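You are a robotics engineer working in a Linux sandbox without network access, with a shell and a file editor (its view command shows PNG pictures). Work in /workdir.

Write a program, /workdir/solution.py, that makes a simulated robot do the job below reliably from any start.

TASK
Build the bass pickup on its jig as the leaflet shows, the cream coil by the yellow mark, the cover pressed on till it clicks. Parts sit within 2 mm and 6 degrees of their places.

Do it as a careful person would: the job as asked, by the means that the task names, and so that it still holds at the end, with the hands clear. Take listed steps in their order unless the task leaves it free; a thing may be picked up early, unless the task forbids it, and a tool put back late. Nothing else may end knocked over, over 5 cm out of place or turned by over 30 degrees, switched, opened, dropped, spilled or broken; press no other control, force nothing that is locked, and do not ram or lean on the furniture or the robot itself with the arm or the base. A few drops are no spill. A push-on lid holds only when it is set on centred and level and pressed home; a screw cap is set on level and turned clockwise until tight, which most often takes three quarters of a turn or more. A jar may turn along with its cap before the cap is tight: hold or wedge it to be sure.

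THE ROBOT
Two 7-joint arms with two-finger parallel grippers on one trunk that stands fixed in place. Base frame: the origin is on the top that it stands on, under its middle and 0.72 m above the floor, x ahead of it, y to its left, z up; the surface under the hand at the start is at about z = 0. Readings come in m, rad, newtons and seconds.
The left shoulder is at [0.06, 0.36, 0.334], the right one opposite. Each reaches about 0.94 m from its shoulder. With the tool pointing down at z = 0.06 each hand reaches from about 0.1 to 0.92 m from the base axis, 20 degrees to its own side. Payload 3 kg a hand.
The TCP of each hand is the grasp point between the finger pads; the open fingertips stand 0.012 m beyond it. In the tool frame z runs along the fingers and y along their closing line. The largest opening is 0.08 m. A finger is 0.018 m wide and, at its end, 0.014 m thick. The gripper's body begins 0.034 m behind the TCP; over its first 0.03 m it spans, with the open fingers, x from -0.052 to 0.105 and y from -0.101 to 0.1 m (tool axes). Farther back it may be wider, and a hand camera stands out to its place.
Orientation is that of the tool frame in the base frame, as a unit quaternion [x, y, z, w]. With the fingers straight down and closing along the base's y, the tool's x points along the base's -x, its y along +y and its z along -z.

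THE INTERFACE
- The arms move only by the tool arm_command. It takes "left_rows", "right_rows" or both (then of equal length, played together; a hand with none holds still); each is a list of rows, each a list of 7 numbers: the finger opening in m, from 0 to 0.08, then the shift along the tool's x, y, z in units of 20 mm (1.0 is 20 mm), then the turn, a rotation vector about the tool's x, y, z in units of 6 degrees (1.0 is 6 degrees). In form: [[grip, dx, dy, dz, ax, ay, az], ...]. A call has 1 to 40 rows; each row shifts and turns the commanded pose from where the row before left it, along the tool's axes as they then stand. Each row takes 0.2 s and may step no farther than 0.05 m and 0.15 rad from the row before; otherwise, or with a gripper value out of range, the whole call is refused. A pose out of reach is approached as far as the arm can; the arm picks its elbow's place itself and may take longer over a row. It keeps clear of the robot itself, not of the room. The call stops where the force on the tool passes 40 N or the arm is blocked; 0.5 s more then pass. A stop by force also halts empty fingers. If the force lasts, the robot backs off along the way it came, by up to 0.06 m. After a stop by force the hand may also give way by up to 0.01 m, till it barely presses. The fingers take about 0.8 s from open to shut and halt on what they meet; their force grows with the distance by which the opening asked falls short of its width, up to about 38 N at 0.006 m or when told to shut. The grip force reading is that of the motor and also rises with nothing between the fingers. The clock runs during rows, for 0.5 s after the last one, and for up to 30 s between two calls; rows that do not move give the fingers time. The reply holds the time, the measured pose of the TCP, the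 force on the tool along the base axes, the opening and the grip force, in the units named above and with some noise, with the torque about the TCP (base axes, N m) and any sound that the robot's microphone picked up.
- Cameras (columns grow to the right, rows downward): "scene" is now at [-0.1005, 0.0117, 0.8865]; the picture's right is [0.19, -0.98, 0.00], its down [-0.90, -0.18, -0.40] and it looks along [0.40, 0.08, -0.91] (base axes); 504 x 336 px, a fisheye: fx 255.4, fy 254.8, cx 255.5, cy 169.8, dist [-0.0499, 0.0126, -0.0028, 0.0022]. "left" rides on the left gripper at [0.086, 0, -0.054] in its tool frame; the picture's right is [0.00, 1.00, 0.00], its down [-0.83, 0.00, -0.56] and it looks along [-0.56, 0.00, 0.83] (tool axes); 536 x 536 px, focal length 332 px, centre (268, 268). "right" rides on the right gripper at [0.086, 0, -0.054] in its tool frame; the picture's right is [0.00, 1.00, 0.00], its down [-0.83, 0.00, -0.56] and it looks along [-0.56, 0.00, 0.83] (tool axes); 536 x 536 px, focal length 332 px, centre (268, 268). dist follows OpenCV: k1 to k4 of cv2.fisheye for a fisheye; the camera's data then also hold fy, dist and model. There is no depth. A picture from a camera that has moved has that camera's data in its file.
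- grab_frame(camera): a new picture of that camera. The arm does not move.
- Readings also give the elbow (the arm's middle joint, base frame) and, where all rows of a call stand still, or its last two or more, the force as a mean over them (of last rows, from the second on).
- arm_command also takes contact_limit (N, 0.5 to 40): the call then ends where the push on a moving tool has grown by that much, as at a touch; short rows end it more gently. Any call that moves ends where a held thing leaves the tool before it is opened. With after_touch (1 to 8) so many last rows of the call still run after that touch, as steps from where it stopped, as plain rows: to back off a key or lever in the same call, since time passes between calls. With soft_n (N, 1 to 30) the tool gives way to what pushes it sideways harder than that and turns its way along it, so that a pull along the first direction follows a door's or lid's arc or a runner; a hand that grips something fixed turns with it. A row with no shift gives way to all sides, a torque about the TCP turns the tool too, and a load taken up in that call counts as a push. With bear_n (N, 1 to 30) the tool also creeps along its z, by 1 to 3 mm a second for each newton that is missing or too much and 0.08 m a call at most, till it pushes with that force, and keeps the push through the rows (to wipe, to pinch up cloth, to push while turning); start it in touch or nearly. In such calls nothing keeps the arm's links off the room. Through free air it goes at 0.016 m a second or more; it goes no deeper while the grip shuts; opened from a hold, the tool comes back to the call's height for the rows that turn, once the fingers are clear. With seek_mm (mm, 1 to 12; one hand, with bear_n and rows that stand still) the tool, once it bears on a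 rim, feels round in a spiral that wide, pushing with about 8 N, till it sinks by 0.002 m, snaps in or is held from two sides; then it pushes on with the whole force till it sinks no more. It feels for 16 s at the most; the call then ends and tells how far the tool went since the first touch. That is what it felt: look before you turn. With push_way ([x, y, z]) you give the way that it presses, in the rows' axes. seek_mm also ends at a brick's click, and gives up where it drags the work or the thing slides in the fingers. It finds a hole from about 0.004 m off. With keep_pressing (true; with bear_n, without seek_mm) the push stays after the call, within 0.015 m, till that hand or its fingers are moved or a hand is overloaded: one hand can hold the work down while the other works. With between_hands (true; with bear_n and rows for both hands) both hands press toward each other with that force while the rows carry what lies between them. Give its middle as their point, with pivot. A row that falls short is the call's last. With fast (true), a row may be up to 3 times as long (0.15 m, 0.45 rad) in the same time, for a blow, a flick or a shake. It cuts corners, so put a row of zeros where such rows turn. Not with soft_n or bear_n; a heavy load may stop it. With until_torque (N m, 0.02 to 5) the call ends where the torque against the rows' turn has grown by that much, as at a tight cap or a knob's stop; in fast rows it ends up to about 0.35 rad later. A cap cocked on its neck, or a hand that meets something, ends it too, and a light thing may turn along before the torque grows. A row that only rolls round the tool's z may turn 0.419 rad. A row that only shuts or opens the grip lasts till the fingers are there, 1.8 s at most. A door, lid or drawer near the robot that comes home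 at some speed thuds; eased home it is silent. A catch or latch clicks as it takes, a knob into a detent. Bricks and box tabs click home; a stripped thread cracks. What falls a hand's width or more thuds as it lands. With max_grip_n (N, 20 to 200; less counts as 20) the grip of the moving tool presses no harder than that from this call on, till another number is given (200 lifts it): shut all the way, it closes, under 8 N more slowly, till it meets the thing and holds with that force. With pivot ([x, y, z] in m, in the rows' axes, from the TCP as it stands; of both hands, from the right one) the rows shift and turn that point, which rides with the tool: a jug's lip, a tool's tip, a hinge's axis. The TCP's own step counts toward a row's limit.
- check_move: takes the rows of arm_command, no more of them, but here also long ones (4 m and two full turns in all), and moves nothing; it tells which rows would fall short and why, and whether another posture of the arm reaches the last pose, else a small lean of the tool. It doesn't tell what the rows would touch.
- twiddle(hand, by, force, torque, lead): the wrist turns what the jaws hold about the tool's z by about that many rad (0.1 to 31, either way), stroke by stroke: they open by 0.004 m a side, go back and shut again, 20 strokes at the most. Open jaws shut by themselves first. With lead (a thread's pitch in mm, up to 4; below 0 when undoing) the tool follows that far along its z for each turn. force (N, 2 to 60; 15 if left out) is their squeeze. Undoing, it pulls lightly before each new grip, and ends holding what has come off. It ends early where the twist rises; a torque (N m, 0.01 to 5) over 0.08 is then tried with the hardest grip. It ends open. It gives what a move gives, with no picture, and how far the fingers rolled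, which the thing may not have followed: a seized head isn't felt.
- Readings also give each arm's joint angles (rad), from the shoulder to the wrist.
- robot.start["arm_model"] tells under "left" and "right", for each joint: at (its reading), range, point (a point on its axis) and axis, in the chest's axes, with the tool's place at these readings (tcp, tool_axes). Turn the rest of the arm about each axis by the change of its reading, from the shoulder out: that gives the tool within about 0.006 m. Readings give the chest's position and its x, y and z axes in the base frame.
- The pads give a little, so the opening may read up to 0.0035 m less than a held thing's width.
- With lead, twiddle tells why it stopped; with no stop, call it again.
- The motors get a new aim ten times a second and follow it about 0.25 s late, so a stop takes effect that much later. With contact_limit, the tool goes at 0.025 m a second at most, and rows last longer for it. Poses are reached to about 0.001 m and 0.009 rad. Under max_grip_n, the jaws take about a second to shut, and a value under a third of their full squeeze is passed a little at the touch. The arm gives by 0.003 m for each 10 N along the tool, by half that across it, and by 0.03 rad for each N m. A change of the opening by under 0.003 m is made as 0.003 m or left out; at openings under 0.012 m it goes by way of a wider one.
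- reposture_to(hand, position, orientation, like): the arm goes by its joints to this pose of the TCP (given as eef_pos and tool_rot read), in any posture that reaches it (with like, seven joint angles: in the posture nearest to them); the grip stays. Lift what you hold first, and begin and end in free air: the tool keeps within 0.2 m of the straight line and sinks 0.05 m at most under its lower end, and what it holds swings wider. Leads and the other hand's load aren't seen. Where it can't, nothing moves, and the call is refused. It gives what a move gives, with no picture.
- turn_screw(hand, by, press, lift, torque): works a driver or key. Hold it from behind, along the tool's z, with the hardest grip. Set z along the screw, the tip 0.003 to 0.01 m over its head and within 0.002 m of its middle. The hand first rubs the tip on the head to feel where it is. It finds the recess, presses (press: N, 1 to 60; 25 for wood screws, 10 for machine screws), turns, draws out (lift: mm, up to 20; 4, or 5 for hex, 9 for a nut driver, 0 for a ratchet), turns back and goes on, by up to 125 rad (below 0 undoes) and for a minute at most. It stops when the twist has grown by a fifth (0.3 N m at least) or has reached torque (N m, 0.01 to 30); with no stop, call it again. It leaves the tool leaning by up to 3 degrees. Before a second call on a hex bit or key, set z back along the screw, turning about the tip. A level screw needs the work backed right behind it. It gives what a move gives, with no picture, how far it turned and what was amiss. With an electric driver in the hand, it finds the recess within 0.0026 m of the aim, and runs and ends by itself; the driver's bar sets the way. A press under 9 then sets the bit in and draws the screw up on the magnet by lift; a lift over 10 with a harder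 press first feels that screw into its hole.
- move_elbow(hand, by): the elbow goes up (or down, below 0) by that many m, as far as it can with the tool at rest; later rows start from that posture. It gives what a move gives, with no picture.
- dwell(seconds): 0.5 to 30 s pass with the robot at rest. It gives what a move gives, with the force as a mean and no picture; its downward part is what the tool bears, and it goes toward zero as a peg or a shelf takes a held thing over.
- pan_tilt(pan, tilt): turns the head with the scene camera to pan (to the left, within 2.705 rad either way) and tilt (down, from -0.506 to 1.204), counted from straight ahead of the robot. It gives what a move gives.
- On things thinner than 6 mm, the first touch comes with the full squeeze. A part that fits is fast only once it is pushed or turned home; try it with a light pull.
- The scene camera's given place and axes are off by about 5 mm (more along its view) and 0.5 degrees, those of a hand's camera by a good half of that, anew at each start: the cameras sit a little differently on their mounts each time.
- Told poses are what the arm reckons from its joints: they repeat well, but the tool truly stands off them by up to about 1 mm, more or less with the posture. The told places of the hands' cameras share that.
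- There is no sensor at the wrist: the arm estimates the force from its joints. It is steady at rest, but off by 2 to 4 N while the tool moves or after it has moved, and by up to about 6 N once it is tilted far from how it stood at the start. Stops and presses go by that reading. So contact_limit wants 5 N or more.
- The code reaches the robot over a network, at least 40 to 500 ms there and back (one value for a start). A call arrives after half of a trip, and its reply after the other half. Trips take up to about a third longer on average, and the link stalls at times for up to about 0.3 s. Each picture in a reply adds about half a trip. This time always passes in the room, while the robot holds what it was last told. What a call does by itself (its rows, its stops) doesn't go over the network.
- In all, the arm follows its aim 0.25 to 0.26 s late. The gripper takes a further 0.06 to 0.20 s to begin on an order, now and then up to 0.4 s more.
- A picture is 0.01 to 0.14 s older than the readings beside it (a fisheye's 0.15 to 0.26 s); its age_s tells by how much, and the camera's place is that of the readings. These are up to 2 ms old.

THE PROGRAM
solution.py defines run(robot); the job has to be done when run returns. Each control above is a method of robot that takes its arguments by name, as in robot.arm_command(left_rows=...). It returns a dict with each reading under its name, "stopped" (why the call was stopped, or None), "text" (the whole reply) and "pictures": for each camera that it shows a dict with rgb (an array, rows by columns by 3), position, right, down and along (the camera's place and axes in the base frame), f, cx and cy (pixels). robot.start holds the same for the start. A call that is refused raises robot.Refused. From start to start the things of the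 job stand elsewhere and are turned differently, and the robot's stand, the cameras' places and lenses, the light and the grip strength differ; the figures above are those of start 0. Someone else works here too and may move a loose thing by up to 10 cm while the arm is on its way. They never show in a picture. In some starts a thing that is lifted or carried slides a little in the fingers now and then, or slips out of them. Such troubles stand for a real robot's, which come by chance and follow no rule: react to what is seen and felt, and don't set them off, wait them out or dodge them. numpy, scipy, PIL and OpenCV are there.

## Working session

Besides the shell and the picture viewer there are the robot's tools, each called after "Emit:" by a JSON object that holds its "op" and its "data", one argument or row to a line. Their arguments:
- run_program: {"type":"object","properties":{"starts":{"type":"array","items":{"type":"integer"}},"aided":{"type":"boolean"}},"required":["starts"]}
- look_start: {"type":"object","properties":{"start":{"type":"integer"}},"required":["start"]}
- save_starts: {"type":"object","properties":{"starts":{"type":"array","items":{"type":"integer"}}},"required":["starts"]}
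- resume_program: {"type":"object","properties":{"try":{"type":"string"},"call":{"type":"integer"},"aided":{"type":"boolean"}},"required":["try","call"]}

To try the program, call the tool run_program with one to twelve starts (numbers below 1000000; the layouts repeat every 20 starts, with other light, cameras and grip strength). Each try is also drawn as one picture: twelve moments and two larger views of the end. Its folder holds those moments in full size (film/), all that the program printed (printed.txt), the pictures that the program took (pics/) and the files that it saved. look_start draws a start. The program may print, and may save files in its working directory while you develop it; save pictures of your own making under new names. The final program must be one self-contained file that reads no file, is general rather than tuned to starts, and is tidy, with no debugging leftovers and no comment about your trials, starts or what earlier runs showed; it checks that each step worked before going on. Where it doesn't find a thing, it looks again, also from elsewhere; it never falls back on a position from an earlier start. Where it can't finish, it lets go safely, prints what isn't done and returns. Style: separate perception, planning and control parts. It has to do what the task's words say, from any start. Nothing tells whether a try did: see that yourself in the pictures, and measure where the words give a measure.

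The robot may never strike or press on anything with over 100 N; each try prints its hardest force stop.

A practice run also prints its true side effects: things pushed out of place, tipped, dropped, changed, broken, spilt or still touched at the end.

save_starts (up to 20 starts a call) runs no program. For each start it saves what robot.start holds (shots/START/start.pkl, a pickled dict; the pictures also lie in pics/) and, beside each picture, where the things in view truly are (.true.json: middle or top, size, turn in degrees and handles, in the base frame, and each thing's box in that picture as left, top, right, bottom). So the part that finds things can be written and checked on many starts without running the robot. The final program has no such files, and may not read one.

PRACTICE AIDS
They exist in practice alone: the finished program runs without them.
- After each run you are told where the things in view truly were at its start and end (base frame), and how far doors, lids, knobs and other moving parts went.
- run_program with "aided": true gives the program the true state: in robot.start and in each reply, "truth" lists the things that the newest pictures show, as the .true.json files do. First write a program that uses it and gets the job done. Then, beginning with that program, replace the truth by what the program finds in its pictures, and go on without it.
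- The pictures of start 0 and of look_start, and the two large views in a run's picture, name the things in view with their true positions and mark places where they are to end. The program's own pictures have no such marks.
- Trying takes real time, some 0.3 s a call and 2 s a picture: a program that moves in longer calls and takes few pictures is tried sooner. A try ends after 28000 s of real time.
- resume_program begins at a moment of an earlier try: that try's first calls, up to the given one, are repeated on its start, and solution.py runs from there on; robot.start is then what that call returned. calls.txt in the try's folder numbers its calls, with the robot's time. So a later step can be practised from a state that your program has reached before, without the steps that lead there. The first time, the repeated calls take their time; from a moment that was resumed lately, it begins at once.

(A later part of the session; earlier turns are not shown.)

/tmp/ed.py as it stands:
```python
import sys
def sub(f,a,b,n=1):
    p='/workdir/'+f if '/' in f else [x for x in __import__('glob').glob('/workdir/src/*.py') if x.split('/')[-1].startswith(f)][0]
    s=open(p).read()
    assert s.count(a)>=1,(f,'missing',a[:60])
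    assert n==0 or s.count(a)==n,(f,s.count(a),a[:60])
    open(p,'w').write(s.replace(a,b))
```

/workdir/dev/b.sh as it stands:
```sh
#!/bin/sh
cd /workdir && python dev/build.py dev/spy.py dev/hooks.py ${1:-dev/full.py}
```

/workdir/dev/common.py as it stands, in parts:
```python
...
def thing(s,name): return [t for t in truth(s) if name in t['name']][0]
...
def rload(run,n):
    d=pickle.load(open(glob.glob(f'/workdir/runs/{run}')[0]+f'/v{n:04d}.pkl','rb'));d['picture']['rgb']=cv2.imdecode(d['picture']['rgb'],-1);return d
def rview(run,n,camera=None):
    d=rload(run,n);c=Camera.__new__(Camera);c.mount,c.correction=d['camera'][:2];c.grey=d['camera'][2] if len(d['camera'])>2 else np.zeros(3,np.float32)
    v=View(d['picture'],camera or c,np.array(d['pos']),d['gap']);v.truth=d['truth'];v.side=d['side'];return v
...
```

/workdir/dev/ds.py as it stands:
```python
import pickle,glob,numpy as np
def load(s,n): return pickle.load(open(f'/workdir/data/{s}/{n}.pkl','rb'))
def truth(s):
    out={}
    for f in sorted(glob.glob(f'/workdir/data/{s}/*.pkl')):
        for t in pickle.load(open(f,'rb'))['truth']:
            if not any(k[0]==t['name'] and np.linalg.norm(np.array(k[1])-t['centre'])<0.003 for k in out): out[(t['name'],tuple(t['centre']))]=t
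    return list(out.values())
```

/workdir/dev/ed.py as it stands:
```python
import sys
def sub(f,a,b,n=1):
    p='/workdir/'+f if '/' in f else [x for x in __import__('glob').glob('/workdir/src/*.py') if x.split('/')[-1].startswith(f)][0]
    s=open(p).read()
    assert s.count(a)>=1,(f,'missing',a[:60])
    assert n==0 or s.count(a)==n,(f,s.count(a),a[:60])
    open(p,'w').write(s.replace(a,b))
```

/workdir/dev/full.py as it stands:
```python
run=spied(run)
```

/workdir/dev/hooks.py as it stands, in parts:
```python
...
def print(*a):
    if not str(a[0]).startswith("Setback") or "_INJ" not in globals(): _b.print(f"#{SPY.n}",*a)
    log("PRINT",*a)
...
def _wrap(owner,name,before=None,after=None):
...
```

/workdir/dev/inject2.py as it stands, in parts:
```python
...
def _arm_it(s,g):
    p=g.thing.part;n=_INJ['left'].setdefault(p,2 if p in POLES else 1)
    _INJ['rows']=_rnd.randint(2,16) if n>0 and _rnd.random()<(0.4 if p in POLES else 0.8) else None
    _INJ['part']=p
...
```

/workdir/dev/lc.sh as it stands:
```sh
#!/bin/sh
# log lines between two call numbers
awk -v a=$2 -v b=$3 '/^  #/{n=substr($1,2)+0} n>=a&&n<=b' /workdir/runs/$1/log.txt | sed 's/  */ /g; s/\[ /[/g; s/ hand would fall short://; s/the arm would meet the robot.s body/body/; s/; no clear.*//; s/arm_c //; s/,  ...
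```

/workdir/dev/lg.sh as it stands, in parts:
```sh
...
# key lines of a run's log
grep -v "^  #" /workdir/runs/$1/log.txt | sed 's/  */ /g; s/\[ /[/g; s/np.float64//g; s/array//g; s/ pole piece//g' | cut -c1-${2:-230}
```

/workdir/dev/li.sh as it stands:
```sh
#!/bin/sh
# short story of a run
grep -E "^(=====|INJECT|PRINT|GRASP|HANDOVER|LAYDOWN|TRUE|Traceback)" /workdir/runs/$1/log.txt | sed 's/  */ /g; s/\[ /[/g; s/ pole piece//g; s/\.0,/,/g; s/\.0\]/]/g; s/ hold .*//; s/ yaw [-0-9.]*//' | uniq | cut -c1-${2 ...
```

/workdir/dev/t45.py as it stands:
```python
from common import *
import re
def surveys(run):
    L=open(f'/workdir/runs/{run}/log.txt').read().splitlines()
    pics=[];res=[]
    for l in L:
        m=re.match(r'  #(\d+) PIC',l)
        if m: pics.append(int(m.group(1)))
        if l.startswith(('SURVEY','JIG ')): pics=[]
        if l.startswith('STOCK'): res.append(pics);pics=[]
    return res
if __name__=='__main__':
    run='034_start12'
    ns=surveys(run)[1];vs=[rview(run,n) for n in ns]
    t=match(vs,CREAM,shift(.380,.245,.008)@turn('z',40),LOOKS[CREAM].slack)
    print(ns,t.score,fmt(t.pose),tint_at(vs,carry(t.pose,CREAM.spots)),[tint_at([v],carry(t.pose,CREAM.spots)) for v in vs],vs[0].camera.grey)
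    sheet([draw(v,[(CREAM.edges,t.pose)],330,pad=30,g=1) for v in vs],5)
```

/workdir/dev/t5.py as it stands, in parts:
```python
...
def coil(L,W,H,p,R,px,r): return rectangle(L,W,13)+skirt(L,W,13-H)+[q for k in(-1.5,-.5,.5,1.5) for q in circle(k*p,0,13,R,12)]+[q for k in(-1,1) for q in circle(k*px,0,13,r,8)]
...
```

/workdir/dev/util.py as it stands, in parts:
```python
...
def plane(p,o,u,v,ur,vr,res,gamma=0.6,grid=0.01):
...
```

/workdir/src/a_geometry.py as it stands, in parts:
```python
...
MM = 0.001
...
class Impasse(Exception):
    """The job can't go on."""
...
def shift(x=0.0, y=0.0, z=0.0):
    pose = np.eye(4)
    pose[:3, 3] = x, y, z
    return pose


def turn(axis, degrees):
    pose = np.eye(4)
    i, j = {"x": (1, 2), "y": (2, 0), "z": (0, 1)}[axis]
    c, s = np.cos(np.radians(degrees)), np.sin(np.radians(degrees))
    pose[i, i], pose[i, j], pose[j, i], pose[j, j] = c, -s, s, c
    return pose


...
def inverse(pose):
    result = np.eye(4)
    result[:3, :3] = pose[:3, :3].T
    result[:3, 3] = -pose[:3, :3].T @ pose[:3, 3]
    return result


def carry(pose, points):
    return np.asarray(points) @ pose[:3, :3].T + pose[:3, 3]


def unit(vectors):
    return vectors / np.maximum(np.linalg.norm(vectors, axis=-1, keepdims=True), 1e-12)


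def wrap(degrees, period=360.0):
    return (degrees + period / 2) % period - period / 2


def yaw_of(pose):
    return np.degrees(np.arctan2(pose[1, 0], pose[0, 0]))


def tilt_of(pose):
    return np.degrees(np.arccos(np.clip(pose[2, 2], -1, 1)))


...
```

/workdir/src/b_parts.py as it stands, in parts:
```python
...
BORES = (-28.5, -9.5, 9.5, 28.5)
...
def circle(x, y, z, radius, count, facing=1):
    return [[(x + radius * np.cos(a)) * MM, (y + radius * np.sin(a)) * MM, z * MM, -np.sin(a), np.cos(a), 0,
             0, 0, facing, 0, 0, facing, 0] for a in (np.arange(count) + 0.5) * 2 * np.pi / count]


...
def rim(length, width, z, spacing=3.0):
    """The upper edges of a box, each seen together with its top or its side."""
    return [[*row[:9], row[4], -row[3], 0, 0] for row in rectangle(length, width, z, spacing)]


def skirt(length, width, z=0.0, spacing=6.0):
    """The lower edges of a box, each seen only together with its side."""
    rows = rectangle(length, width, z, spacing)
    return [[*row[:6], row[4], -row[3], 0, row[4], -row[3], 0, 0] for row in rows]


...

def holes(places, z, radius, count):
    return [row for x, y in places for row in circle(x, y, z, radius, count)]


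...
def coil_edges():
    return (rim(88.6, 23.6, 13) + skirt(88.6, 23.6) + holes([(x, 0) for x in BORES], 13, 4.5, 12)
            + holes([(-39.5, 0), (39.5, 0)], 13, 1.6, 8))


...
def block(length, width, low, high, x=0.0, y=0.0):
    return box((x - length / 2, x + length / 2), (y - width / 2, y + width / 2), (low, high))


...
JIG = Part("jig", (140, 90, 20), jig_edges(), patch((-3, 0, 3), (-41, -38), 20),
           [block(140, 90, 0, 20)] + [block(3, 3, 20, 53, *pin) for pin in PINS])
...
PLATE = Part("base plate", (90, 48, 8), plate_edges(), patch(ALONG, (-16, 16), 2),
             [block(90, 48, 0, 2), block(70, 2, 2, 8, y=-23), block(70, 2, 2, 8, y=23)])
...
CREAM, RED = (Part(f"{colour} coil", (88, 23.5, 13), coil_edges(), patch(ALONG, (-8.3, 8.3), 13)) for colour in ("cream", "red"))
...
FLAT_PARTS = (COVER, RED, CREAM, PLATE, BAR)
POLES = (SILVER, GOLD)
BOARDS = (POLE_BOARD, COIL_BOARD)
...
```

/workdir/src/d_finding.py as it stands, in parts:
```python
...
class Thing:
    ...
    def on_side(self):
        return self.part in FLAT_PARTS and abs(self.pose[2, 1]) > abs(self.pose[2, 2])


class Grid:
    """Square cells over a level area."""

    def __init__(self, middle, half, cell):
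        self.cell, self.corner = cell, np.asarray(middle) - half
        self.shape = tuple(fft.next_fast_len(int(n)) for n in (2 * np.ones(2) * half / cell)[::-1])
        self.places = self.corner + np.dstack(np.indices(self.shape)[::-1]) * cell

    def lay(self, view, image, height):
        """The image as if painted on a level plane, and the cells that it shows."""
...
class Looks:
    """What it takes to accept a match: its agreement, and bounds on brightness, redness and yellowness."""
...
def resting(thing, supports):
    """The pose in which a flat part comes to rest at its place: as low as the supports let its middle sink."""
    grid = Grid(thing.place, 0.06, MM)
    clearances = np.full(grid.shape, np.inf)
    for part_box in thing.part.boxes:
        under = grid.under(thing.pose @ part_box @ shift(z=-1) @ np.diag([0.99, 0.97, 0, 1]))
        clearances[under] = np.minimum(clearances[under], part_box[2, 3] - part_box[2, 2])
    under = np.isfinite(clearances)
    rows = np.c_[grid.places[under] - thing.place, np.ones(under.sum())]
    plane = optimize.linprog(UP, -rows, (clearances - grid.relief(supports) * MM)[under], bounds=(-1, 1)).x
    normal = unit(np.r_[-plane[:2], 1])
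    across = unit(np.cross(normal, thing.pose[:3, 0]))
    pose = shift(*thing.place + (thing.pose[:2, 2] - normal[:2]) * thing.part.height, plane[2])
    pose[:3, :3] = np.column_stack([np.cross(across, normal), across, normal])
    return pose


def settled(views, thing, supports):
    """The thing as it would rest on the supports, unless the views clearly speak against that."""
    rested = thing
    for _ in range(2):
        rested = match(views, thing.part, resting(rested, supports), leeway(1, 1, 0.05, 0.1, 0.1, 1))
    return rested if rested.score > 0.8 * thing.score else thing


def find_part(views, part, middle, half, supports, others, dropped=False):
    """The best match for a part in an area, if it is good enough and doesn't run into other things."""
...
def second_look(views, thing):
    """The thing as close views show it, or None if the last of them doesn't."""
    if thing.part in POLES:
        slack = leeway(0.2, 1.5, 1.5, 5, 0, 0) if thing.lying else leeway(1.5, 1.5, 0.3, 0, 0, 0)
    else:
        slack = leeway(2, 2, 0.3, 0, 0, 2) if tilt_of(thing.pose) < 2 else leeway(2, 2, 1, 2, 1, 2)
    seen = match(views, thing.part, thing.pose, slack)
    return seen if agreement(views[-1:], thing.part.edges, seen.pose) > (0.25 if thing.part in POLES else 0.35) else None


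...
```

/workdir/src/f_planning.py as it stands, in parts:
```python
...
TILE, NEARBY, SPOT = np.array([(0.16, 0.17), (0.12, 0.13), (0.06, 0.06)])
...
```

```bash
cd /workdir; sh dev/lc.sh 035_start19 14 30 220
```

```text
 #14 r t=621.9 [372.9 9.5 157.1] F [1.4 0.0 0.8] gap 80.1 0.1 q [0.13 0.1 0.71 2.54 -0.5 0.39 -2.12]
 #15 r t=623.9 [365.7 2.5 157.1] F [0.1 0.33 0.11] gap 80.1 0.1 q [-0.0 0.08 0.84 2.62 -0.24 0.27 -2.87]
STOCK pole b[270 -165 0]t0s0.69 coil b[301 304 0]t0s0.71 cover[207 -237 8]t8s0.60 red co[390 224 6]t17s0.75 cream [394 2 11]t109s0.72 silver[315 -215 19]t0s1.18 silver[200 -154 11]t0s1.02 silver[340 -144 11]t0s0.97 silve
 #19 r t=642.5 [407.6 1.8 94.6] F [-0.89 0.02 1.33] gap 26.7 0.1 q [0.28 0.37 0.48 2.31 -0.09 0.63 -0.74]
SECOND True 0.56 [-2.21 0.83 1.64 -0.85 1.15 3.47] err [-3.6 -3.1 -2.4] yaw -0.6 tilt 108.2/90
 #22 r t=647.9 [408.4 -2.4 50.8] F [-0.1 -1.3 1.5] gap 26.7 0.1 {'cl': 8.0} q [0.28 0.48 0.45 2.34 -0.13 0.45 -0.76]
SECOND True 0.58 [-0.71 -2.76 0.33 4.66 1.01 2.62] err [-4.3 -3.5 -5.6] yaw -0.5 tilt 112.7/90
PRINT Setback: the cream coil needs another grasp.
PRINT Stopped the cream coil could not be fitted
 #25 r t=651.8 [409.5 -3.3 170.1] F [-1.8 -1.5 -0.6] gap 26.7 0.1 q [0.16 0.17 0.6 2.35 0.09 0.72 -0.88]
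cpu 12.381131825999999 calls 25
```

```bash
cd /workdir/dev && cat > e_.py <<'EOF'
from ed import sub
sub('d','''        return self.part in FLAT_PARTS and abs(self.pose[2, 1]) > abs(self.pose[2, 2])
''','''        return self.part in FLAT_PARTS and abs(self.pose[2, 1]) > abs(self.pose[2, 2])

    @property
    def stance(self):
        """The frame of the face that a flat part lies on, within the part's own frame."""
        side = np.sign(self.pose[2, 1]) * self.on_side
        return shift(0, -side * self.part.width / 2, abs(side) * self.part.height / 2) @ turn("x", -90 * side)

    def leeway(self, *amounts):
        """A leeway that is given along the axes of the stance."""
        return leeway(*amounts)[[0, 2, 1, 3, 5, 4] if self.on_side else slice(None)]
''')
sub('d','''    grid = Grid(thing.place, 0.06, MM)
    clearances = np.full(grid.shape, np.inf)
    for part_box in thing.part.boxes:
        under = grid.under(thing.pose @ part_box @ shift(z=-1) @ np.diag([0.99, 0.97, 0, 1]))
        clearances[under] = np.minimum(clearances[under], part_box[2, 3] - part_box[2, 2])
    under = np.isfinite(clearances)
    rows = np.c_[grid.places[under] - thing.place, np.ones(under.sum())]
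''','''    part, foot = thing.part, thing.pose @ thing.stance
    grid, height = Grid(foot[:2, 3], 0.06, MM), part.width if thing.on_side else part.height
    clearances = np.full(grid.shape, np.inf)
    for part_box in [block(part.length / MM, part.height / MM, 0, height / MM)] if thing.on_side else part.boxes:
        under = grid.under(foot @ part_box @ shift(z=-1) @ np.diag([0.99, 0.97, 0, 1]))
        clearances[under] = np.minimum(clearances[under], part_box[2, 3] - part_box[2, 2])
    under = np.isfinite(clearances)
    rows = np.c_[grid.places[under] - foot[:2, 3], np.ones(under.sum())]
''')
sub('d','''    across = unit(np.cross(normal, thing.pose[:3, 0]))
    pose = shift(*thing.place + (thing.pose[:2, 2] - normal[:2]) * thing.part.height, plane[2])
    pose[:3, :3] = np.column_stack([np.cross(across, normal), across, normal])
    return pose
''','''    across = unit(np.cross(normal, foot[:3, 0]))
    pose = shift(*foot[:2, 3] + (foot[:2, 2] - normal[:2]) * height, plane[2])
    pose[:3, :3] = np.column_stack([np.cross(across, normal), across, normal])
    return pose @ inverse(thing.stance)
''')
sub('d','resting(rested, supports), leeway(1, 1','resting(rested, supports), rested.leeway(1, 1')
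sub('d','''        slack = leeway(2, 2, 0.3, 0, 0, 2) if tilt_of(thing.pose) < 2 else leeway(2, 2, 1, 2, 1, 2)
''','''        slack = thing.leeway(2, 2, 0.3, 0, 0, 2) if tilt_of(thing.pose) < 2 or thing.on_side else leeway(2, 2, 1, 2, 1, 2)
''')
sub('b','''def holes(places, z, radius, count):
    return [row for x, y in places for row in circle(x, y, z, radius, count)]''','''def holes(places, z, radius, count, facing=1):
    return [row for x, y in places for row in circle(x, y, z, radius, count, facing)]''')
sub('b','''    return (rim(88.6, 23.6, 13) + skirt(88.6, 23.6) + holes([(x, 0) for x in BORES], 13, 4.5, 12)
            + holes([(-39.5, 0), (39.5, 0)], 13, 1.6, 8))''','''    bores = [(x, 0) for x in BORES]
    return (rim(88.6, 23.6, 13) + skirt(88.6, 23.6) + holes(bores, 13, 4.5, 12) + holes([(-39.5, 0), (39.5, 0)], 13, 1.6, 8)
            + holes(bores, 0, 4.5, 8, facing=-1))''')
EOF
python e_.py; cat > t50.py <<'EOF'
from common import *
from t45 import surveys
P={p.name:p for p in FLAT_PARTS+BOARDS+POLES}
for run in sys.argv[1:]:
    r0=run.replace('035','034')
    st=pickle.load(open(f'/workdir/runs/{r0}/state0.pkl','rb'))
    sup=[Thing(JIG,st['jig'])]+[Thing(P[n],p,sc) for n,p,sc in st['loose'] if P[n] in BOARDS]+[Thing(PLATE,st['jig']@shift(z=.02))]
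    k=0
    for ns in surveys(run):
        if not ns or k>5: continue
        for part in (CREAM,RED):
            t=[t for n in ns for t in rload(run,n)['truth'] or [] if part.name in t['name'] and 45<t['tilt']<135]
            if not t: continue
            t=t[0];k+=1;vs=[rview(run,n) for n in ns]
            f=find_part(vs,part,np.array(t['centre'][:2])+.01,SPOT,sup,[],True)
            print(run,ns[0],t['centre'],t['tilt'],f and (round(f.score,2),((carry(f.pose,[0,0,.0065])-t['centre'])*1000).round(1),round(tilt_of(f.pose)),round(wrap(yaw_of(f.pose)-t['yaw'],180),1)),flush=True)
EOF
(OMP_NUM_THREADS=1 python t50.py 035_start19 034_start19 034_start0 >/tmp/1 & OMP_NUM_THREADS=1 python t50.py 034_start2 034_start16 >/tmp/2; wait); cat /tmp/1 /tmp/2 | sed 's/np.float64//; s/array//'
```

```text
035_start19 4 [0.406, 0.003, 0.012] 90 ((0.63), ([-0.6, -0.2, -0.2]), 90, np.float64(-0.6))
034_start19 276 [0.297, 0.13, 0.034] 93 ((0.56), ([ 0. ,  0.4, -0.3]), 94, np.float64(0.1))
034_start19 293 [0.297, 0.13, 0.034] 93 ((0.51), ([ 0.2, -0.4,  0.6]), 84, np.float64(-0.4))
034_start19 325 [0.406, 0.003, 0.012] 90 ((0.67), ([-0.9,  0.1, -0.2]), 90, np.float64(-0.5))
034_start19 357 [0.406, 0.001, 0.012] 90 ((0.66), ([-0.3, -0.2, -0.3]), 90, np.float64(-0.4))
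034_start19 389 [0.406, 0.0, 0.012] 90 ((0.65), ([-0.3, -0.5, -0.3]), 90, np.float64(-0.2))
034_start19 421 [0.405, 0.002, 0.012] 90 ((0.68), ([-0.3, -0.5, -0.3]), 90, np.float64(-0.2))
034_start0 223 [0.368, 0.286, 0.02] 90 ((0.68), ([-0.1, -0.1, -0.3]), 90, np.float64(-0.2))
034_start0 241 [0.368, 0.286, 0.02] 90 None
034_start0 273 [0.405, 0.0, 0.012] 90 ((0.77), ([ 0.4, -0.8, -0.3]), 90, np.float64(0.1))
034_start0 305 [0.405, 0.0, 0.012] 90 ((0.63), ([-0.2, -0.6, -0.3]), 90, np.float64(0.7))
034_start0 337 [0.404, 0.001, 0.012] 90 ((0.71), ([ 0.2, -0.5, -0.3]), 90, np.float64(0.4))
034_start0 369 [0.405, 0.0, 0.012] 90 ((0.71), ([-0.3, -0.6, -0.3]), 90, np.float64(0.2))
034_start2 284 [0.354, 0.247, 0.02] 90 ((0.51), ([ 0. , -0.6, -0.3]), 90, np.float64(-0.4))
034_start2 323 [0.354, 0.247, 0.02] 90 ((0.67), ([-0.1, -0.4, -0.3]), 90, np.float64(-0.2))
034_start2 367 [0.354, 0.247, 0.02] 90 ((0.53), ([ 0.4, -0.4, -0.3]), 90, np.float64(-0.4))
034_start2 383 [0.354, 0.247, 0.02] 90 None
034_start2 408 [0.354, 0.247, 0.02] 90 ((0.61), ([-0.1, -0.4, -0.3]), 90, np.float64(-0.2))
034_start2 442 [0.145, 0.031, 0.012] 90 ((0.68), ([ 0.2, -0.8, -0.3]), 90, np.float64(0.0))
034_start16 328 [0.346, 0.096, 0.012] 90 ((0.69), ([ 0.2,  1. , -0.3]), 90, np.float64(-0.2))
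034_start16 365 [0.359, 0.014, 0.012] 90 ((0.75), ([-0.1,  0.7, -0.3]), 90, np.float64(0.1))
034_start16 397 [0.358, 0.014, 0.012] 90 ((0.75), ([-0.3,  0.3, -0.3]), 90, np.float64(-0.2))
034_start16 430 [0.359, 0.014, 0.012] 90 ((0.73), ([ 0.4,  0.5, -0.3]), 90, np.float64(0.1))
034_start16 462 [0.358, 0.014, 0.012] 90 ((0.75), ([-0.2,  0.5, -0.3]), 90, np.float64(0.2))
034_start16 494 [0.357, 0.014, 0.012] 90 ((0.75), ([ 0.1,  0.5, -0.3]), 90, np.float64(-0.3))
```

```bash
cd /workdir/dev && cat > e_.py <<'EOF'
from ed import sub
sub('d','RED: Looks(0.55,','RED: Looks(0.52,')
sub('d','CREAM: Looks(0.53,','CREAM: Looks(0.50,')
sub('d','BAR: Looks(0.40,','BAR: Looks(0.43,')
sub('h','margin=-0.03','margin=-0.05')
EOF
python e_.py; cd ..; sed -i 's/setdefault(p,2 if p in POLES else 1)/setdefault(p,2 if p in POLES+(CREAM,RED) else 1)/' dev/inject2.py; cat >> dev/inject2.py <<'EOF'
def _cap(s,*a):
    if SPY.n>1500: raise Impasse('too many calls')
_wrap(Job,'locate',before=_cap)
EOF
sh dev/b.sh dev/inject2.py
```

```text
(no output)
```

Emit:
{"op": "run_program", "data": {
  "starts": [0,2,6,7,9,11,12,13,14,15,16,19],
  "aided": true
}}

```text
start 0: the program ran to its end; ended at 1299 s after 769 calls; force stops 0; side effects: none; picture: runs/036_start0/film.png
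truly, at the start (base frame, m): pickup base plate middle [0.268, 0.339, 0.02], turned -87.0 degrees; ferrite bar middle [0.273, 0.224, 0.019], turned -87.0 degrees; cream coil middle [0.364, 0.311, 0.015], turned -9.0 degrees; red coil middle [0.394, 0.197, 0.015], turned -106.0 degrees; gold pole piece middle [0.353, -0.108, 0.011], turned -53.0 degrees; pickup cover middle [0.306, -0.258, 0.019], turned 121.0 degrees; boom microphone middle [0.48, -0.12, 0.287], turned 90.0 degrees; pedal leaflet middle [0.604, 0.03, 0.133], turned -90.0 degrees; pickup jig middle [0.29, 0.07, 0.027], turned -90.0 degrees; coil board middle [0.31, 0.286, 0.008], turned -87.0 degrees; pole board middle [0.27, -0.165, 0.008], turned -90.0 degrees; pickup leaflet middle [0.604, 0.455, 0.133], turned -90.0 degrees
truly, at the end (base frame, m): cream coil middle [0.278, 0.07, 0.035], turned -90.0 degrees; silver pole piece middle [0.278, 0.08, 0.033], turned 26.0 degrees; silver pole piece middle [0.277, 0.099, 0.033], turned -81.0 degrees; silver pole piece middle [0.277, 0.061, 0.033], turned 47.0 degrees; silver pole piece middle [0.278, 0.041, 0.033], turned -92.0 degrees; red coil middle [0.302, 0.07, 0.035], turned -90.0 degrees; gold pole piece middle [0.302, 0.061, 0.033], turned -169.0 degrees; gold pole piece middle [0.302, 0.099, 0.033], turned -53.0 degrees; gold pole piece middle [0.302, 0.08, 0.033], turned -90.0 degrees; gold pole piece middle [0.303, 0.041, 0.033], turned 117.0 degrees; pickup cover middle [0.29, 0.07, 0.032], turned 90.0 degrees; pickup jig middle [0.29, 0.07, 0.027], turned -90.0 degrees; coil board middle [0.31, 0.286, 0.008], turned -87.0 degrees; pole board middle [0.27, -0.165, 0.008], turned -90.0 degrees; boom microphone middle [0.48, -0.12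, 0.287], turned 90.0 degrees; pedal leaflet middle [0.604, 0.03, 0.133], turned -90.0 degrees
#769 The pickup is built.

start 2: the program ran to its end; ended at 1156 s after 698 calls; force stops 0; side effects: none; picture: runs/036_start2/film.png
truly, at the start (base frame, m): pickup base plate middle [0.276, 0.375, 0.02], turned -91.0 degrees; ferrite bar middle [0.273, 0.26, 0.019], turned -91.0 degrees; cream coil middle [0.371, 0.303, 0.015], turned -10.0 degrees; red coil middle [0.373, 0.201, 0.015], turned -29.0 degrees; pickup cover middle [0.287, -0.254, 0.019], turned -175.0 degrees; boom microphone middle [0.48, -0.12, 0.287], turned 90.0 degrees; pedal leaflet middle [0.604, 0.03, 0.133], turned -90.0 degrees; pickup jig middle [0.29, 0.07, 0.027], turned -90.0 degrees; coil board middle [0.314, 0.319, 0.008], turned -91.0 degrees; pole board middle [0.276, -0.159, 0.008], turned -90.0 degrees; pickup leaflet middle [0.604, 0.455, 0.133], turned -90.0 degrees
truly, at the end (base frame, m): cream coil middle [0.278, 0.07, 0.035], turned -90.0 degrees; silver pole piece middle [0.278, 0.098, 0.033], turned -153.0 degrees; silver pole piece middle [0.278, 0.079, 0.033], turned -152.0 degrees; silver pole piece middle [0.278, 0.06, 0.033], turned 153.0 degrees; silver pole piece middle [0.278, 0.041, 0.033], turned -46.0 degrees; red coil middle [0.302, 0.07, 0.035], turned -90.0 degrees; gold pole piece middle [0.302, 0.041, 0.033], turned -138.0 degrees; gold pole piece middle [0.302, 0.06, 0.033], turned -118.0 degrees; gold pole piece middle [0.303, 0.098, 0.033], turned 26.0 degrees; gold pole piece middle [0.302, 0.079, 0.033], turned -90.0 degrees; pickup cover middle [0.29, 0.07, 0.032], turned -90.0 degrees; pickup jig middle [0.29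, 0.07, 0.027], turned -90.0 degrees; pole board middle [0.276, -0.159, 0.008], turned -90.0 degrees; boom microphone middle [0.48, -0.12, 0.287], turned 90.0 degrees; coil board middle [0.314, 0.319, 0.008], turned -91.0 degrees; pedal leaflet middle [0.604, 0.03, 0.133], turned -90.0 degrees
#698 The pickup is built.

start 6: the program ran to its end; ended at 1283 s after 870 calls; force stops 0; side effects: none; picture: runs/036_start6/film.png
truly, at the start (base frame, m): pickup base plate middle [0.265, 0.34, 0.02], turned -85.0 degrees; ferrite bar middle [0.274, 0.225, 0.019], turned -85.0 degrees; cream coil middle [0.404, 0.321, 0.01], turned -85.0 degrees; silver pole piece middle [0.356, -0.16, 0.011], turned 177.0 degrees; silver pole piece middle [0.364, -0.192, 0.011], turned -46.0 degrees; red coil middle [0.37, 0.236, 0.015], turned -172.0 degrees; gold pole piece middle [0.356, -0.095, 0.011], turned 120.0 degrees; pickup cover middle [0.291, -0.258, 0.019], turned -94.0 degrees; boom microphone middle [0.48, -0.12, 0.287], turned 90.0 degrees; pedal leaflet middle [0.604, 0.03, 0.133], turned -90.0 degrees; pickup jig middle [0.29, 0.07, 0.027], turned -90.0 degrees; pole board middle [0.27, -0.165, 0.008], turned -90.0 degrees; coil board middle [0.309, 0.288, 0.008], turned -85.0 degrees; pickup leaflet middle [0.596, 0.457, 0.133], turned -91.0 degrees
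truly, at the end (base frame, m): cream coil middle [0.277, 0.07, 0.035], turned 90.0 degrees; silver pole piece middle [0.278, 0.079, 0.033], turned -136.0 degrees; silver pole piece middle [0.278, 0.098, 0.033], turned -45.0 degrees; silver pole piece middle [0.278, 0.06, 0.033], turned -45.0 degrees; silver pole piece middle [0.278, 0.041, 0.033], turned 9.0 degrees; red coil middle [0.302, 0.07, 0.035], turned -90.0 degrees; gold pole piece middle [0.302, 0.098, 0.033], turned 119.0 degrees; gold pole piece middle [0.302, 0.079, 0.033], turned -83.0 degrees; gold pole piece middle [0.302, 0.042, 0.033], turned -174.0 degrees; gold pole piece middle [0.302, 0.061, 0.033], turned 142.0 degrees; pickup cover middle [0.29, 0.07, 0.032], turned -90.0 degrees; pickup jig middle [0.29, 0.07, 0.027], turned -90.0 degrees; coil board middle [0.309, 0.288, 0.008], turned -85.0 degrees; pole board middle [0.27, -0.165, 0.008], turned -90.0 degrees; boom microphone middle [0.48, -0.12, 0.287], turned 90.0 degrees; pedal leaflet middle [0.604, 0.03, 0.133], turned -90.0 degrees
#870 The pickup is built.

start 7: the program ran to its end; ended at 1613 s after 998 calls; force stops 0; side effects: none; picture: runs/036_start7/film.png
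truly, at the start (base frame, m): pickup base plate middle [0.265, 0.375, 0.02], turned -90.0 degrees; ferrite bar middle [0.265, 0.26, 0.019], turned -90.0 degrees; cream coil middle [0.35, 0.378, 0.015], turned -90.0 degrees; silver pole piece middle [0.357, -0.061, 0.005], turned -71.0 degrees; red coil middle [0.376, 0.18, 0.007], turned -171.0 degrees; pickup cover middle [0.244, -0.254, 0.019], turned -141.0 degrees; boom microphone middle [0.48, -0.12, 0.287], turned 90.0 degrees; pedal leaflet middle [0.604, 0.03, 0.133], turned -90.0 degrees; pickup jig middle [0.29, 0.07, 0.027], turned -90.0 degrees; coil board middle [0.305, 0.32, 0.008], turned -90.0 degrees; pickup leaflet middle [0.604, 0.455, 0.133], turned -90.0 degrees; pole board middle [0.27, -0.165, 0.008], turned -90.0 degrees
truly, at the end (base frame, m): pickup base plate middle [0.29, 0.071, 0.024], turned -90.0 degrees; cream coil middle [0.278, 0.071, 0.035], turned -90.0 degrees; silver pole piece middle [0.278, 0.042, 0.033], turned -28.0 degrees; silver pole piece middle [0.278, 0.061, 0.033], turned 170.0 degrees; silver pole piece middle [0.278, 0.08, 0.033], turned 27.0 degrees; silver pole piece middle [0.278, 0.099, 0.033], turned -81.0 degrees; red coil middle [0.302, 0.071, 0.035], turned -90.0 degrees; gold pole piece middle [0.302, 0.099, 0.033], turned -146.0 degrees; gold pole piece middle [0.302, 0.042, 0.033], turned 175.0 degrees; gold pole piece middle [0.302, 0.061, 0.033], turned 44.0 degrees; gold pole piece middle [0.301, 0.08, 0.033], turned -62.0 degrees; pickup cover middle [0.29, 0.071, 0.032], turned 90.0 degrees; pickup jig middle [0.29, 0.07, 0.027], turned -90.0 degrees; pole board middle [0.27, -0.165, 0.008], turned -90.0 degrees; boom microphone middle [0.48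, -0.12, 0.287], turned 66.0 degrees; coil board middle [0.305, 0.32, 0.008], turned -90.0 degrees
#998 The pickup is built.

start 9: the program ran to its end; ended at 1291 s after 849 calls; force stops 0; side effects: none; picture: runs/036_start9/film.png
truly, at the start (base frame, m): pickup base plate middle [0.265, 0.352, 0.02], turned -84.0 degrees; ferrite bar middle [0.278, 0.238, 0.019], turned -84.0 degrees; cream coil middle [0.384, 0.357, 0.015], turned -39.0 degrees; red coil middle [0.396, 0.235, 0.015], turned 110.0 degrees; pickup cover middle [0.212, -0.263, 0.018], turned 52.0 degrees; boom microphone middle [0.48, -0.12, 0.287], turned 90.0 degrees; pedal leaflet middle [0.604, 0.03, 0.133], turned -90.0 degrees; pickup jig middle [0.29, 0.07, 0.027], turned -90.0 degrees; coil board middle [0.311, 0.302, 0.008], turned -84.0 degrees; pole board middle [0.264, -0.157, 0.008], turned -90.0 degrees; pickup leaflet middle [0.604, 0.455, 0.133], turned -90.0 degrees
truly, at the end (base frame, m): cream coil middle [0.278, 0.07, 0.035], turned -90.0 degrees; silver pole piece middle [0.279, 0.079, 0.033], turned -27.0 degrees; silver pole piece middle [0.279, 0.041, 0.033], turned 99.0 degrees; silver pole piece middle [0.279, 0.098, 0.033], turned -63.0 degrees; silver pole piece middle [0.279, 0.06, 0.033], turned 81.0 degrees; red coil middle [0.302, 0.07, 0.035], turned 90.0 degrees; gold pole piece middle [0.303, 0.099, 0.033], turned -8.0 degrees; gold pole piece middle [0.302, 0.042, 0.033], turned 49.0 degrees; gold pole piece middle [0.302, 0.08, 0.033], turned 142.0 degrees; gold pole piece middle [0.302, 0.061, 0.033], turned -90.0 degrees; pickup cover middle [0.291, 0.07, 0.032], turned 90.0 degrees; pickup jig middle [0.29, 0.07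, 0.027], turned -90.0 degrees; pole board middle [0.264, -0.157, 0.008], turned -90.0 degrees; coil board middle [0.311, 0.302, 0.008], turned -84.0 degrees; boom microphone middle [0.48, -0.12, 0.287], turned 90.0 degrees; pedal leaflet middle [0.604, 0.03, 0.133], turned -90.0 degrees
#849 The pickup is built.

start 11: the program ran to its end; ended at 1417 s after 865 calls; force stops 0; side effects: none; picture: runs/036_start11/film.png
truly, at the start (base frame, m): pickup base plate middle [0.226, 0.292, 0.02], turned -83.0 degrees; ferrite bar middle [0.239, 0.178, 0.019], turned -83.0 degrees; cream coil middle [0.31, 0.305, 0.015], turned -83.0 degrees; red coil middle [0.346, 0.16, 0.015], turned -69.0 degrees; pickup cover middle [0.253, -0.314, 0.019], turned 41.0 degrees; boom microphone middle [0.43, -0.17, 0.287], turned 90.0 degrees; pedal leaflet middle [0.554, -0.02, 0.133], turned -90.0 degrees; pickup jig middle [0.24, 0.02, 0.027], turned -90.0 degrees; coil board middle [0.272, 0.242, 0.008], turned -83.0 degrees; pole board middle [0.22, -0.215, 0.008], turned -90.0 degrees
truly, at the end (base frame, m): cream coil middle [0.228, 0.02, 0.035], turned -90.0 degrees; silver pole piece middle [0.228, 0.049, 0.033], turned 9.0 degrees; silver pole piece middle [0.228, 0.03, 0.033], turned 19.0 degrees; silver pole piece middle [0.228, 0.011, 0.033], turned -135.0 degrees; silver pole piece middle [0.228, -0.008, 0.033], turned 28.0 degrees; red coil middle [0.252, 0.02, 0.035], turned -90.0 degrees; gold pole piece middle [0.252, 0.048, 0.033], turned 155.0 degrees; gold pole piece middle [0.252, 0.03, 0.033], turned 16.0 degrees; gold pole piece middle [0.252, 0.01, 0.033], turned -90.0 degrees; gold pole piece middle [0.252, -0.008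, 0.033], turned 162.0 degrees; pickup cover middle [0.24, 0.02, 0.032], turned 90.0 degrees; pickup jig middle [0.24, 0.02, 0.027], turned -90.0 degrees; coil board middle [0.272, 0.242, 0.008], turned -83.0 degrees; pole board middle [0.22, -0.215, 0.008], turned -90.0 degrees; boom microphone middle [0.43, -0.17, 0.287], turned 90.0 degrees; pedal leaflet middle [0.554, -0.02, 0.133], turned -90.0 degrees
#865 The pickup is built.

start 12: the program ran to its end; ended at 2239 s after 1395 calls; force stops 0; side effects: none; picture: runs/036_start12/film.png
truly, at the start (base frame, m): pickup base plate middle [0.268, 0.265, 0.02], turned -92.0 degrees; ferrite bar middle [0.264, 0.15, 0.019], turned -92.0 degrees; cream coil middle [0.38, 0.245, 0.015], turned 40.0 degrees; red coil middle [0.372, 0.141, 0.015], turned 99.0 degrees; pickup cover middle [0.266, -0.37, 0.019], turned -45.0 degrees; boom microphone middle [0.48, -0.22, 0.287], turned 90.0 degrees; pedal leaflet middle [0.604, -0.07, 0.133], turned -90.0 degrees; pickup jig middle [0.29, -0.03, 0.027], turned -90.0 degrees; coil board middle [0.306, 0.209, 0.008], turned -92.0 degrees; pole board middle [0.268, -0.265, 0.008], turned -91.0 degrees; pickup leaflet middle [0.604, 0.355, 0.133], turned -90.0 degrees
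truly, at the end (base frame, m): pickup base plate middle [0.283, -0.02, 0.024], turned -90.0 degrees; ferrite bar middle [0.264, 0.15, 0.019], turned -92.0 degrees; silver pole piece middle [0.355, -0.265, 0.011], turned -75.0 degrees; silver pole piece middle [0.246, -0.238, 0.019], turned -91.0 degrees; silver pole piece middle [0.213, -0.257, 0.019], turned -145.0 degrees; gold pole piece middle [0.324, -0.255, 0.019], turned 138.0 degrees; gold pole piece middle [0.311, -0.186, 0.019], turned -27.0 degrees; gold pole piece middle [0.291, -0.239, 0.019], turned -91.0 degrees; pickup cover middle [0.266, -0.37, 0.019], turned -45.0 degrees; pickup jig middle [0.283, -0.02, 0.027], turned -90.0 degrees; coil board middle [0.306, 0.209, 0.008], turned -92.0 degrees; pole board middle [0.268, -0.265, 0.008], turned -91.0 degrees; boom microphone middle [0.48, -0.22, 0.287], turned 90.0 degrees; pedal leaflet middle [0.604, -0.07, 0.133], turned -90.0 degrees
#1394 Stopped: the base plate could not be fitted.
#1395 Not done: base plate, ferrite bar, cream coil, red coil, silver pole piece, silver pole piece, silver pole piece, silver pole piece, gold pole piece, gold pole piece, gold pole piece, gold pole piece, cover.

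start 13: the program ran to its end; ended at 2338 s after 1233 calls; force stops 0; side effects: none; picture: runs/036_start13/film.png
truly, at the start (base frame, m): pickup base plate middle [0.265, 0.275, 0.02], turned -90.0 degrees; ferrite bar middle [0.265, 0.16, 0.019], turned -90.0 degrees; cream coil middle [0.325, 0.289, 0.015], turned 103.0 degrees; red coil middle [0.364, 0.098, 0.014], turned -42.0 degrees; pickup cover middle [0.27, -0.347, 0.019], turned 0.0 degrees; pedal leaflet middle [0.604, -0.07, 0.133], turned -90.0 degrees; boom microphone middle [0.48, -0.22, 0.287], turned 90.0 degrees; pickup jig middle [0.29, -0.03, 0.027], turned -90.0 degrees; coil board middle [0.305, 0.22, 0.008], turned -90.0 degrees; pickup leaflet middle [0.604, 0.355, 0.133], turned -90.0 degrees; pole board middle [0.27, -0.265, 0.008], turned -90.0 degrees
truly, at the end (base frame, m): pickup base plate middle [0.281, -0.053, 0.024], turned -88.0 degrees; ferrite bar middle [0.244, 0.165, 0.019], turned -96.0 degrees; cream coil middle [0.317, 0.289, 0.015], turned 101.0 degrees; silver pole piece middle [0.3, -0.136, 0.011], turned -55.0 degrees; silver pole piece middle [0.362, -0.244, 0.011], turned 177.0 degrees; silver pole piece middle [0.248, -0.302, 0.019], turned 113.0 degrees; silver pole piece middle [0.215, -0.278, 0.019], turned 149.0 degrees; red coil middle [0.352, 0.096, 0.014], turned -40.0 degrees; gold pole piece middle [0.326, -0.208, 0.019], turned -5.0 degrees; gold pole piece middle [0.362, -0.131, 0.011], turned 21.0 degrees; gold pole piece middle [0.3, -0.3, 0.019], turned -134.0 degrees; gold pole piece middle [0.293, -0.273, 0.019], turned -90.0 degrees; pickup cover middle [0.27, -0.347, 0.019], turned 0.0 degrees; pickup jig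 middle [0.281, -0.052, 0.027], turned -88.0 degrees; pole board middle [0.27, -0.265, 0.008], turned -90.0 degrees; boom microphone middle [0.48, -0.22, 0.287], turned 90.0 degrees
#1232 Stopped: the base plate could not be fitted.
#1233 Not done: base plate, ferrite bar, cream coil, red coil, silver pole piece, silver pole piece, silver pole piece, silver pole piece, gold pole piece, gold pole piece, gold pole piece, gold pole piece, cover.

start 14: the program ran to its end; ended at 2515 s after 1454 calls; force stops 1, the hardest at 40 N; side effects: none; picture: runs/036_start14/film.png
truly, at the start (base frame, m): pickup base plate middle [0.265, 0.375, 0.02], turned -90.0 degrees; ferrite bar middle [0.265, 0.26, 0.019], turned -90.0 degrees; cream coil middle [0.402, 0.309, 0.011], turned -85.0 degrees; red coil middle [0.331, 0.176, 0.007], turned -172.0 degrees; pickup cover middle [0.317, -0.262, 0.017], turned 70.0 degrees; boom microphone middle [0.48, -0.12, 0.287], turned 90.0 degrees; pedal leaflet middle [0.604, 0.03, 0.133], turned -90.0 degrees; pickup jig middle [0.29, 0.07, 0.027], turned -90.0 degrees; coil board middle [0.305, 0.32, 0.008], turned -90.0 degrees; pickup leaflet middle [0.604, 0.455, 0.133], turned -90.0 degrees
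truly, at the end (base frame, m): pickup base plate middle [0.29, 0.07, 0.024], turned -90.0 degrees; ferrite bar middle [0.29, 0.07, 0.025], turned -89.0 degrees; cream coil middle [0.278, 0.071, 0.035], turned -90.0 degrees; silver pole piece middle [0.35, -0.112, 0.005], turned 90.0 degrees; silver pole piece middle [0.361, -0.171, 0.011], turned -127.0 degrees; silver pole piece middle [0.313, -0.154, 0.019], turned 28.0 degrees; silver pole piece middle [0.224, -0.205, 0.019], turned -111.0 degrees; red coil middle [0.383, 0.037, 0.012], turned -90.0 degrees; gold pole piece middle [0.231, -0.039, 0.011], turned -6.0 degrees; gold pole piece middle [0.28, -0.03, 0.005], turned 180.0 degrees; gold pole piece middle [0.212, -0.129, 0.019], turned 46.0 degrees; gold pole piece middle [0.193, -0.174, 0.005], turned 92.0 degrees; pickup cover middle [0.317, -0.262, 0.017], turned 70.0 degrees; pedal leaflet middle [0.607, 0.03, 0.133], turned -90.0 degrees; pickup jig middle [0.29, 0.07, 0.027], turned -90.0 degrees; coil board middle [0.305, 0.32, 0.008], turned -90.0 degrees
#1453 Stopped: the red coil could not be fitted.
#1454 Not done: red coil, silver pole piece, silver pole piece, silver pole piece, silver pole piece, gold pole piece, gold pole piece, gold pole piece, gold pole piece, cover.

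start 15: the program ran to its end; ended at 1681 s after 989 calls; force stops 0; side effects: none; picture: runs/036_start15/film.png
truly, at the start (base frame, m): pickup base plate middle [0.274, 0.263, 0.02], turned -90.0 degrees; ferrite bar middle [0.273, 0.148, 0.019], turned -90.0 degrees; cream coil middle [0.367, 0.224, 0.015], turned -78.0 degrees; silver pole piece middle [0.326, -0.231, 0.019], turned 159.0 degrees; silver pole piece middle [0.316, -0.259, 0.019], turned 120.0 degrees; red coil middle [0.401, 0.122, 0.014], turned 161.0 degrees; gold pole piece middle [0.34, -0.182, 0.011], turned -151.0 degrees; gold pole piece middle [0.293, -0.239, 0.019], turned -90.0 degrees; gold pole piece middle [0.256, -0.296, 0.019], turned -67.0 degrees; pickup cover middle [0.298, -0.348, 0.019], turned 174.0 degrees; boom microphone middle [0.48, -0.22, 0.287], turned 90.0 degrees; pedal leaflet middle [0.604, -0.07, 0.133], turned -90.0 degrees; pickup jig middle [0.29, -0.03, 0.027], turned -90.0 degrees; pole board middle [0.27, -0.265, 0.008], turned -90.0 degrees; coil board middle [0.313, 0.207, 0.008], turned -90.0 degrees; pickup leaflet middle [0.604, 0.355, 0.133], turned -90.0 degrees
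truly, at the end (base frame, m): cream coil middle [0.278, -0.031, 0.035], turned -90.0 degrees; silver pole piece middle [0.278, -0.002, 0.033], turned 117.0 degrees; silver pole piece middle [0.278, -0.06, 0.033], turned -171.0 degrees; silver pole piece middle [0.278, -0.021, 0.033], turned -63.0 degrees; silver pole piece middle [0.278, -0.04, 0.033], turned 80.0 degrees; red coil middle [0.302, -0.031, 0.035], turned -90.0 degrees; gold pole piece middle [0.303, -0.021, 0.033], turned 168.0 degrees; gold pole piece middle [0.302, -0.04, 0.033], turned -152.0 degrees; gold pole piece middle [0.303, -0.002, 0.033], turned -90.0 degrees; gold pole piece middle [0.302, -0.059, 0.033], turned -52.0 degrees; pickup cover middle [0.29, -0.03, 0.032], turned 90.0 degrees; pickup jig middle [0.29, -0.03, 0.027], turned -90.0 degrees; pole board middle [0.27, -0.265, 0.008], turned -90.0 degrees; coil board middle [0.313, 0.207, 0.008], turned -91.0 degrees; boom microphone middle [0.48, -0.22, 0.287], turned 90.0 degrees; pedal leaflet middle [0.604, -0.07, 0.133], turned -90.0 degrees
#989 The pickup is built.

start 16: the program ran to its end; ended at 1653 s after 1172 calls; force stops 0; side effects: none; picture: runs/036_start16/film.png
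truly, at the start (base frame, m): pickup base plate middle [0.232, 0.325, 0.02], turned -85.0 degrees; ferrite bar middle [0.241, 0.211, 0.019], turned -85.0 degrees; cream coil middle [0.317, 0.335, 0.015], turned -85.0 degrees; red coil middle [0.347, 0.142, 0.012], turned 43.0 degrees; gold pole piece middle [0.292, -0.172, 0.011], turned 76.0 degrees; gold pole piece middle [0.292, -0.215, 0.011], turned 125.0 degrees; pickup cover middle [0.22, -0.297, 0.019], turned 0.0 degrees; boom microphone middle [0.43, -0.17, 0.287], turned 90.0 degrees; pedal leaflet middle [0.554, -0.02, 0.133], turned -90.0 degrees; pole board middle [0.22, -0.215, 0.008], turned -90.0 degrees; pickup jig middle [0.24, 0.02, 0.027], turned -90.0 degrees
truly, at the end (base frame, m): cream coil middle [0.228, 0.02, 0.035], turned -90.0 degrees; silver pole piece middle [0.228, 0.029, 0.033], turned -111.0 degrees; silver pole piece middle [0.228, 0.048, 0.033], turned -17.0 degrees; silver pole piece middle [0.228, -0.008, 0.033], turned -171.0 degrees; silver pole piece middle [0.228, 0.01, 0.033], turned 92.0 degrees; red coil middle [0.252, 0.02, 0.035], turned 90.0 degrees; gold pole piece middle [0.252, 0.01, 0.033], turned 76.0 degrees; gold pole piece middle [0.252, 0.029, 0.033], turned 124.0 degrees; gold pole piece middle [0.252, -0.009, 0.033], turned 98.0 degrees; gold pole piece middle [0.252, 0.048, 0.033], turned -90.0 degrees; pickup cover middle [0.24, 0.021, 0.032], turned 89.0 degrees; pickup jig middle [0.24, 0.02, 0.027], turned -90.0 degrees; pole board middle [0.22, -0.215, 0.008], turned -90.0 degrees; boom microphone middle [0.43, -0.17, 0.287], turned 90.0 degrees; coil board middle [0.276, 0.274, 0.008], turned -85.0 degrees; pedal leaflet middle [0.554, -0.02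, 0.133], turned -90.0 degrees
#1172 The pickup is built.

start 19: the program ran to its end; ended at 2753 s after 1504 calls; force stops 0; side effects: none; picture: runs/036_start19/film.png
truly, at the start (base frame, m): pickup base plate middle [0.264, 0.361, 0.02], turned -93.0 degrees; ferrite bar middle [0.259, 0.246, 0.019], turned -93.0 degrees; cream coil middle [0.349, 0.36, 0.015], turned -93.0 degrees; red coil middle [0.392, 0.224, 0.012], turned -83.0 degrees; gold pole piece middle [0.363, -0.104, 0.011], turned 179.0 degrees; pickup cover middle [0.205, -0.237, 0.019], turned -28.0 degrees; boom microphone middle [0.48, -0.12, 0.287], turned 90.0 degrees; pedal leaflet middle [0.604, 0.03, 0.133], turned -90.0 degrees; pickup jig middle [0.29, 0.07, 0.027], turned -90.0 degrees; coil board middle [0.302, 0.305, 0.008], turned -93.0 degrees; pickup leaflet middle [0.604, 0.455, 0.133], turned -90.0 degrees; pole board middle [0.27, -0.165, 0.008], turned -90.0 degrees
truly, at the end (base frame, m): pickup base plate middle [0.29, 0.07, 0.024], turned -90.0 degrees; ferrite bar middle [0.29, 0.07, 0.025], turned -90.0 degrees; cream coil middle [0.277, 0.071, 0.035], turned -90.0 degrees; silver pole piece middle [0.223, -0.096, 0.019], turned 168.0 degrees; silver pole piece middle [0.34, -0.144, 0.011], turned 157.0 degrees; silver pole piece middle [0.2, -0.154, 0.011], turned -160.0 degrees; silver pole piece middle [0.315, -0.215, 0.019], turned -21.0 degrees; red coil middle [0.396, 0.0, 0.012], turned -90.0 degrees; gold pole piece middle [0.217, -0.046, 0.019], turned 10.0 degrees; gold pole piece middle [0.363, -0.104, 0.011], turned 179.0 degrees; gold pole piece middle [0.247, -0.139, 0.019], turned 112.0 degrees; gold pole piece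 middle [0.304, -0.245, 0.019], turned 145.0 degrees; pickup cover middle [0.205, -0.237, 0.019], turned -28.0 degrees; pickup jig middle [0.29, 0.07, 0.027], turned -90.0 degrees; pedal leaflet middle [0.604, 0.03, 0.133], turned -90.0 degrees; pole board middle [0.27, -0.165, 0.008], turned -90.0 degrees
#1503 Stopped: too many calls.
#1504 Not done: red coil, silver pole piece, silver pole piece, silver pole piece, silver pole piece, gold pole piece, gold pole piece, gold pole piece, gold pole piece, cover.
```

```bash
cd /workdir; for s in 12 13; do echo "--- $s"; sh dev/li.sh 036_start$s 150 | head -16; done; for s in 0 2 6 7 9 11 14 15 16 19; do echo $s $(grep -c INJECT runs/036_start$s/log.txt) lay $(grep -c LAYDOWN runs/036_start$s/log.txt) side $(grep GRASP runs/036_start$s/log.txt | grep -c "coil.*/9[0-9] \|coil.*/8[0-9] "); done
```

```text
--- 12
===== base plate [0. 0. 20.]
GRASP right base plate [267.6 264.9 16.2] s0.63 err [-0.4 -0.1 0.2] tilt 0.0/0 to the jig cost 0.0 open 62.0 pitch 0
INJECT base plate 3
PRINT Setback: the base plate slipped out of the fingers.
TRUE [([326, 128, 12], -92, 180)]
GRASP right base plate [325.8 127.5 14.2] s0.55 err [-0.2 -0.5 6.2] tilt 0.9/180 to the jig cost 8.5 open 50.7 pitch 0
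PRINT Setback: the base plate is not on its seat.
TRUE []
GRASP left base plate [291. -31.2 26.2] s0.49 to the jig cost 0.0 open 62.0 pitch 0
PRINT Setback: the base plate is not on its seat.
TRUE [([289, -30, 24], -90, 180)]
GRASP left base plate [290. -29.8 26.5] s0.46 err [0.1 0.2 6.5] tilt 1.3/180 to the jig cost 0.0 open 62.0 pitch 0
PRINT Setback: the base plate won't go down to its seat.
LAYDOWN
TRUE [([421, -30, 4], 0, 180)]
GRASP left base plate [420.5 -30.8 5.9] s0.57 err [-0.5 -0.8 5.9] tilt 0.8/180 to the jig cost 1.0 open 62.0 pitch 0
--- 13
===== base plate [0. 0. 20.]
GRASP right base plate [264.3 275. 16.2] s0.63 err [-0.7 -0. 0.2] tilt 0.1/0 to the jig cost 0.3 open 62.0 pitch 0
INJECT base plate 3
PRINT Setback: the base plate slipped out of the fingers.
TRUE [([314, 151, 19], -91, 163)]
GRASP right base plate [313.8 151. 20.5] s0.52 err [-1.4 -0. 5.3] tilt 16.6/163 to the table cost 8.3 open 62.0 pitch 0
TRUE [([272, 151, 16], -96, 170)]
PRINT Setback: the base plate did not come between the fingers.
GRASP right base plate [272.2 151.4 17.1] s0.46 err [0.9 0.2 5.1] tilt 10.5/170 to the jig cost 0.3 open 62.0 pitch 0
PRINT Setback: the base plate is not on its seat.
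TRUE []
GRASP right base plate [288. -32.1 25.1] s0.41 err [-0.1 0.9 5.1] tilt 1.0/180 to the jig cost 0.0 open 62.0 pitch 0
PRINT Setback: the base plate is not on its seat.
TRUE [([285, -38, 24], -88, 180)]
GRASP right base plate [284.9 -37.7 25.8] s0.42 err [-0.1 0.2 5.8] tilt 1.0/180 to the jig cost 0.0 open 62.0 pitch 0
PRINT Setback: the base plate won't go down to its seat.
0 7 lay 0 side 0
2 5 lay 0 side 0
6 6 lay 4 side 0
7 4 lay 8 side 7
9 6 lay 2 side 0
11 6 lay 2 side 0
14 4 lay 18 side 17
15 9 lay 1 side 0
16 6 lay 3 side 0
19 5 lay 36 side 36
```

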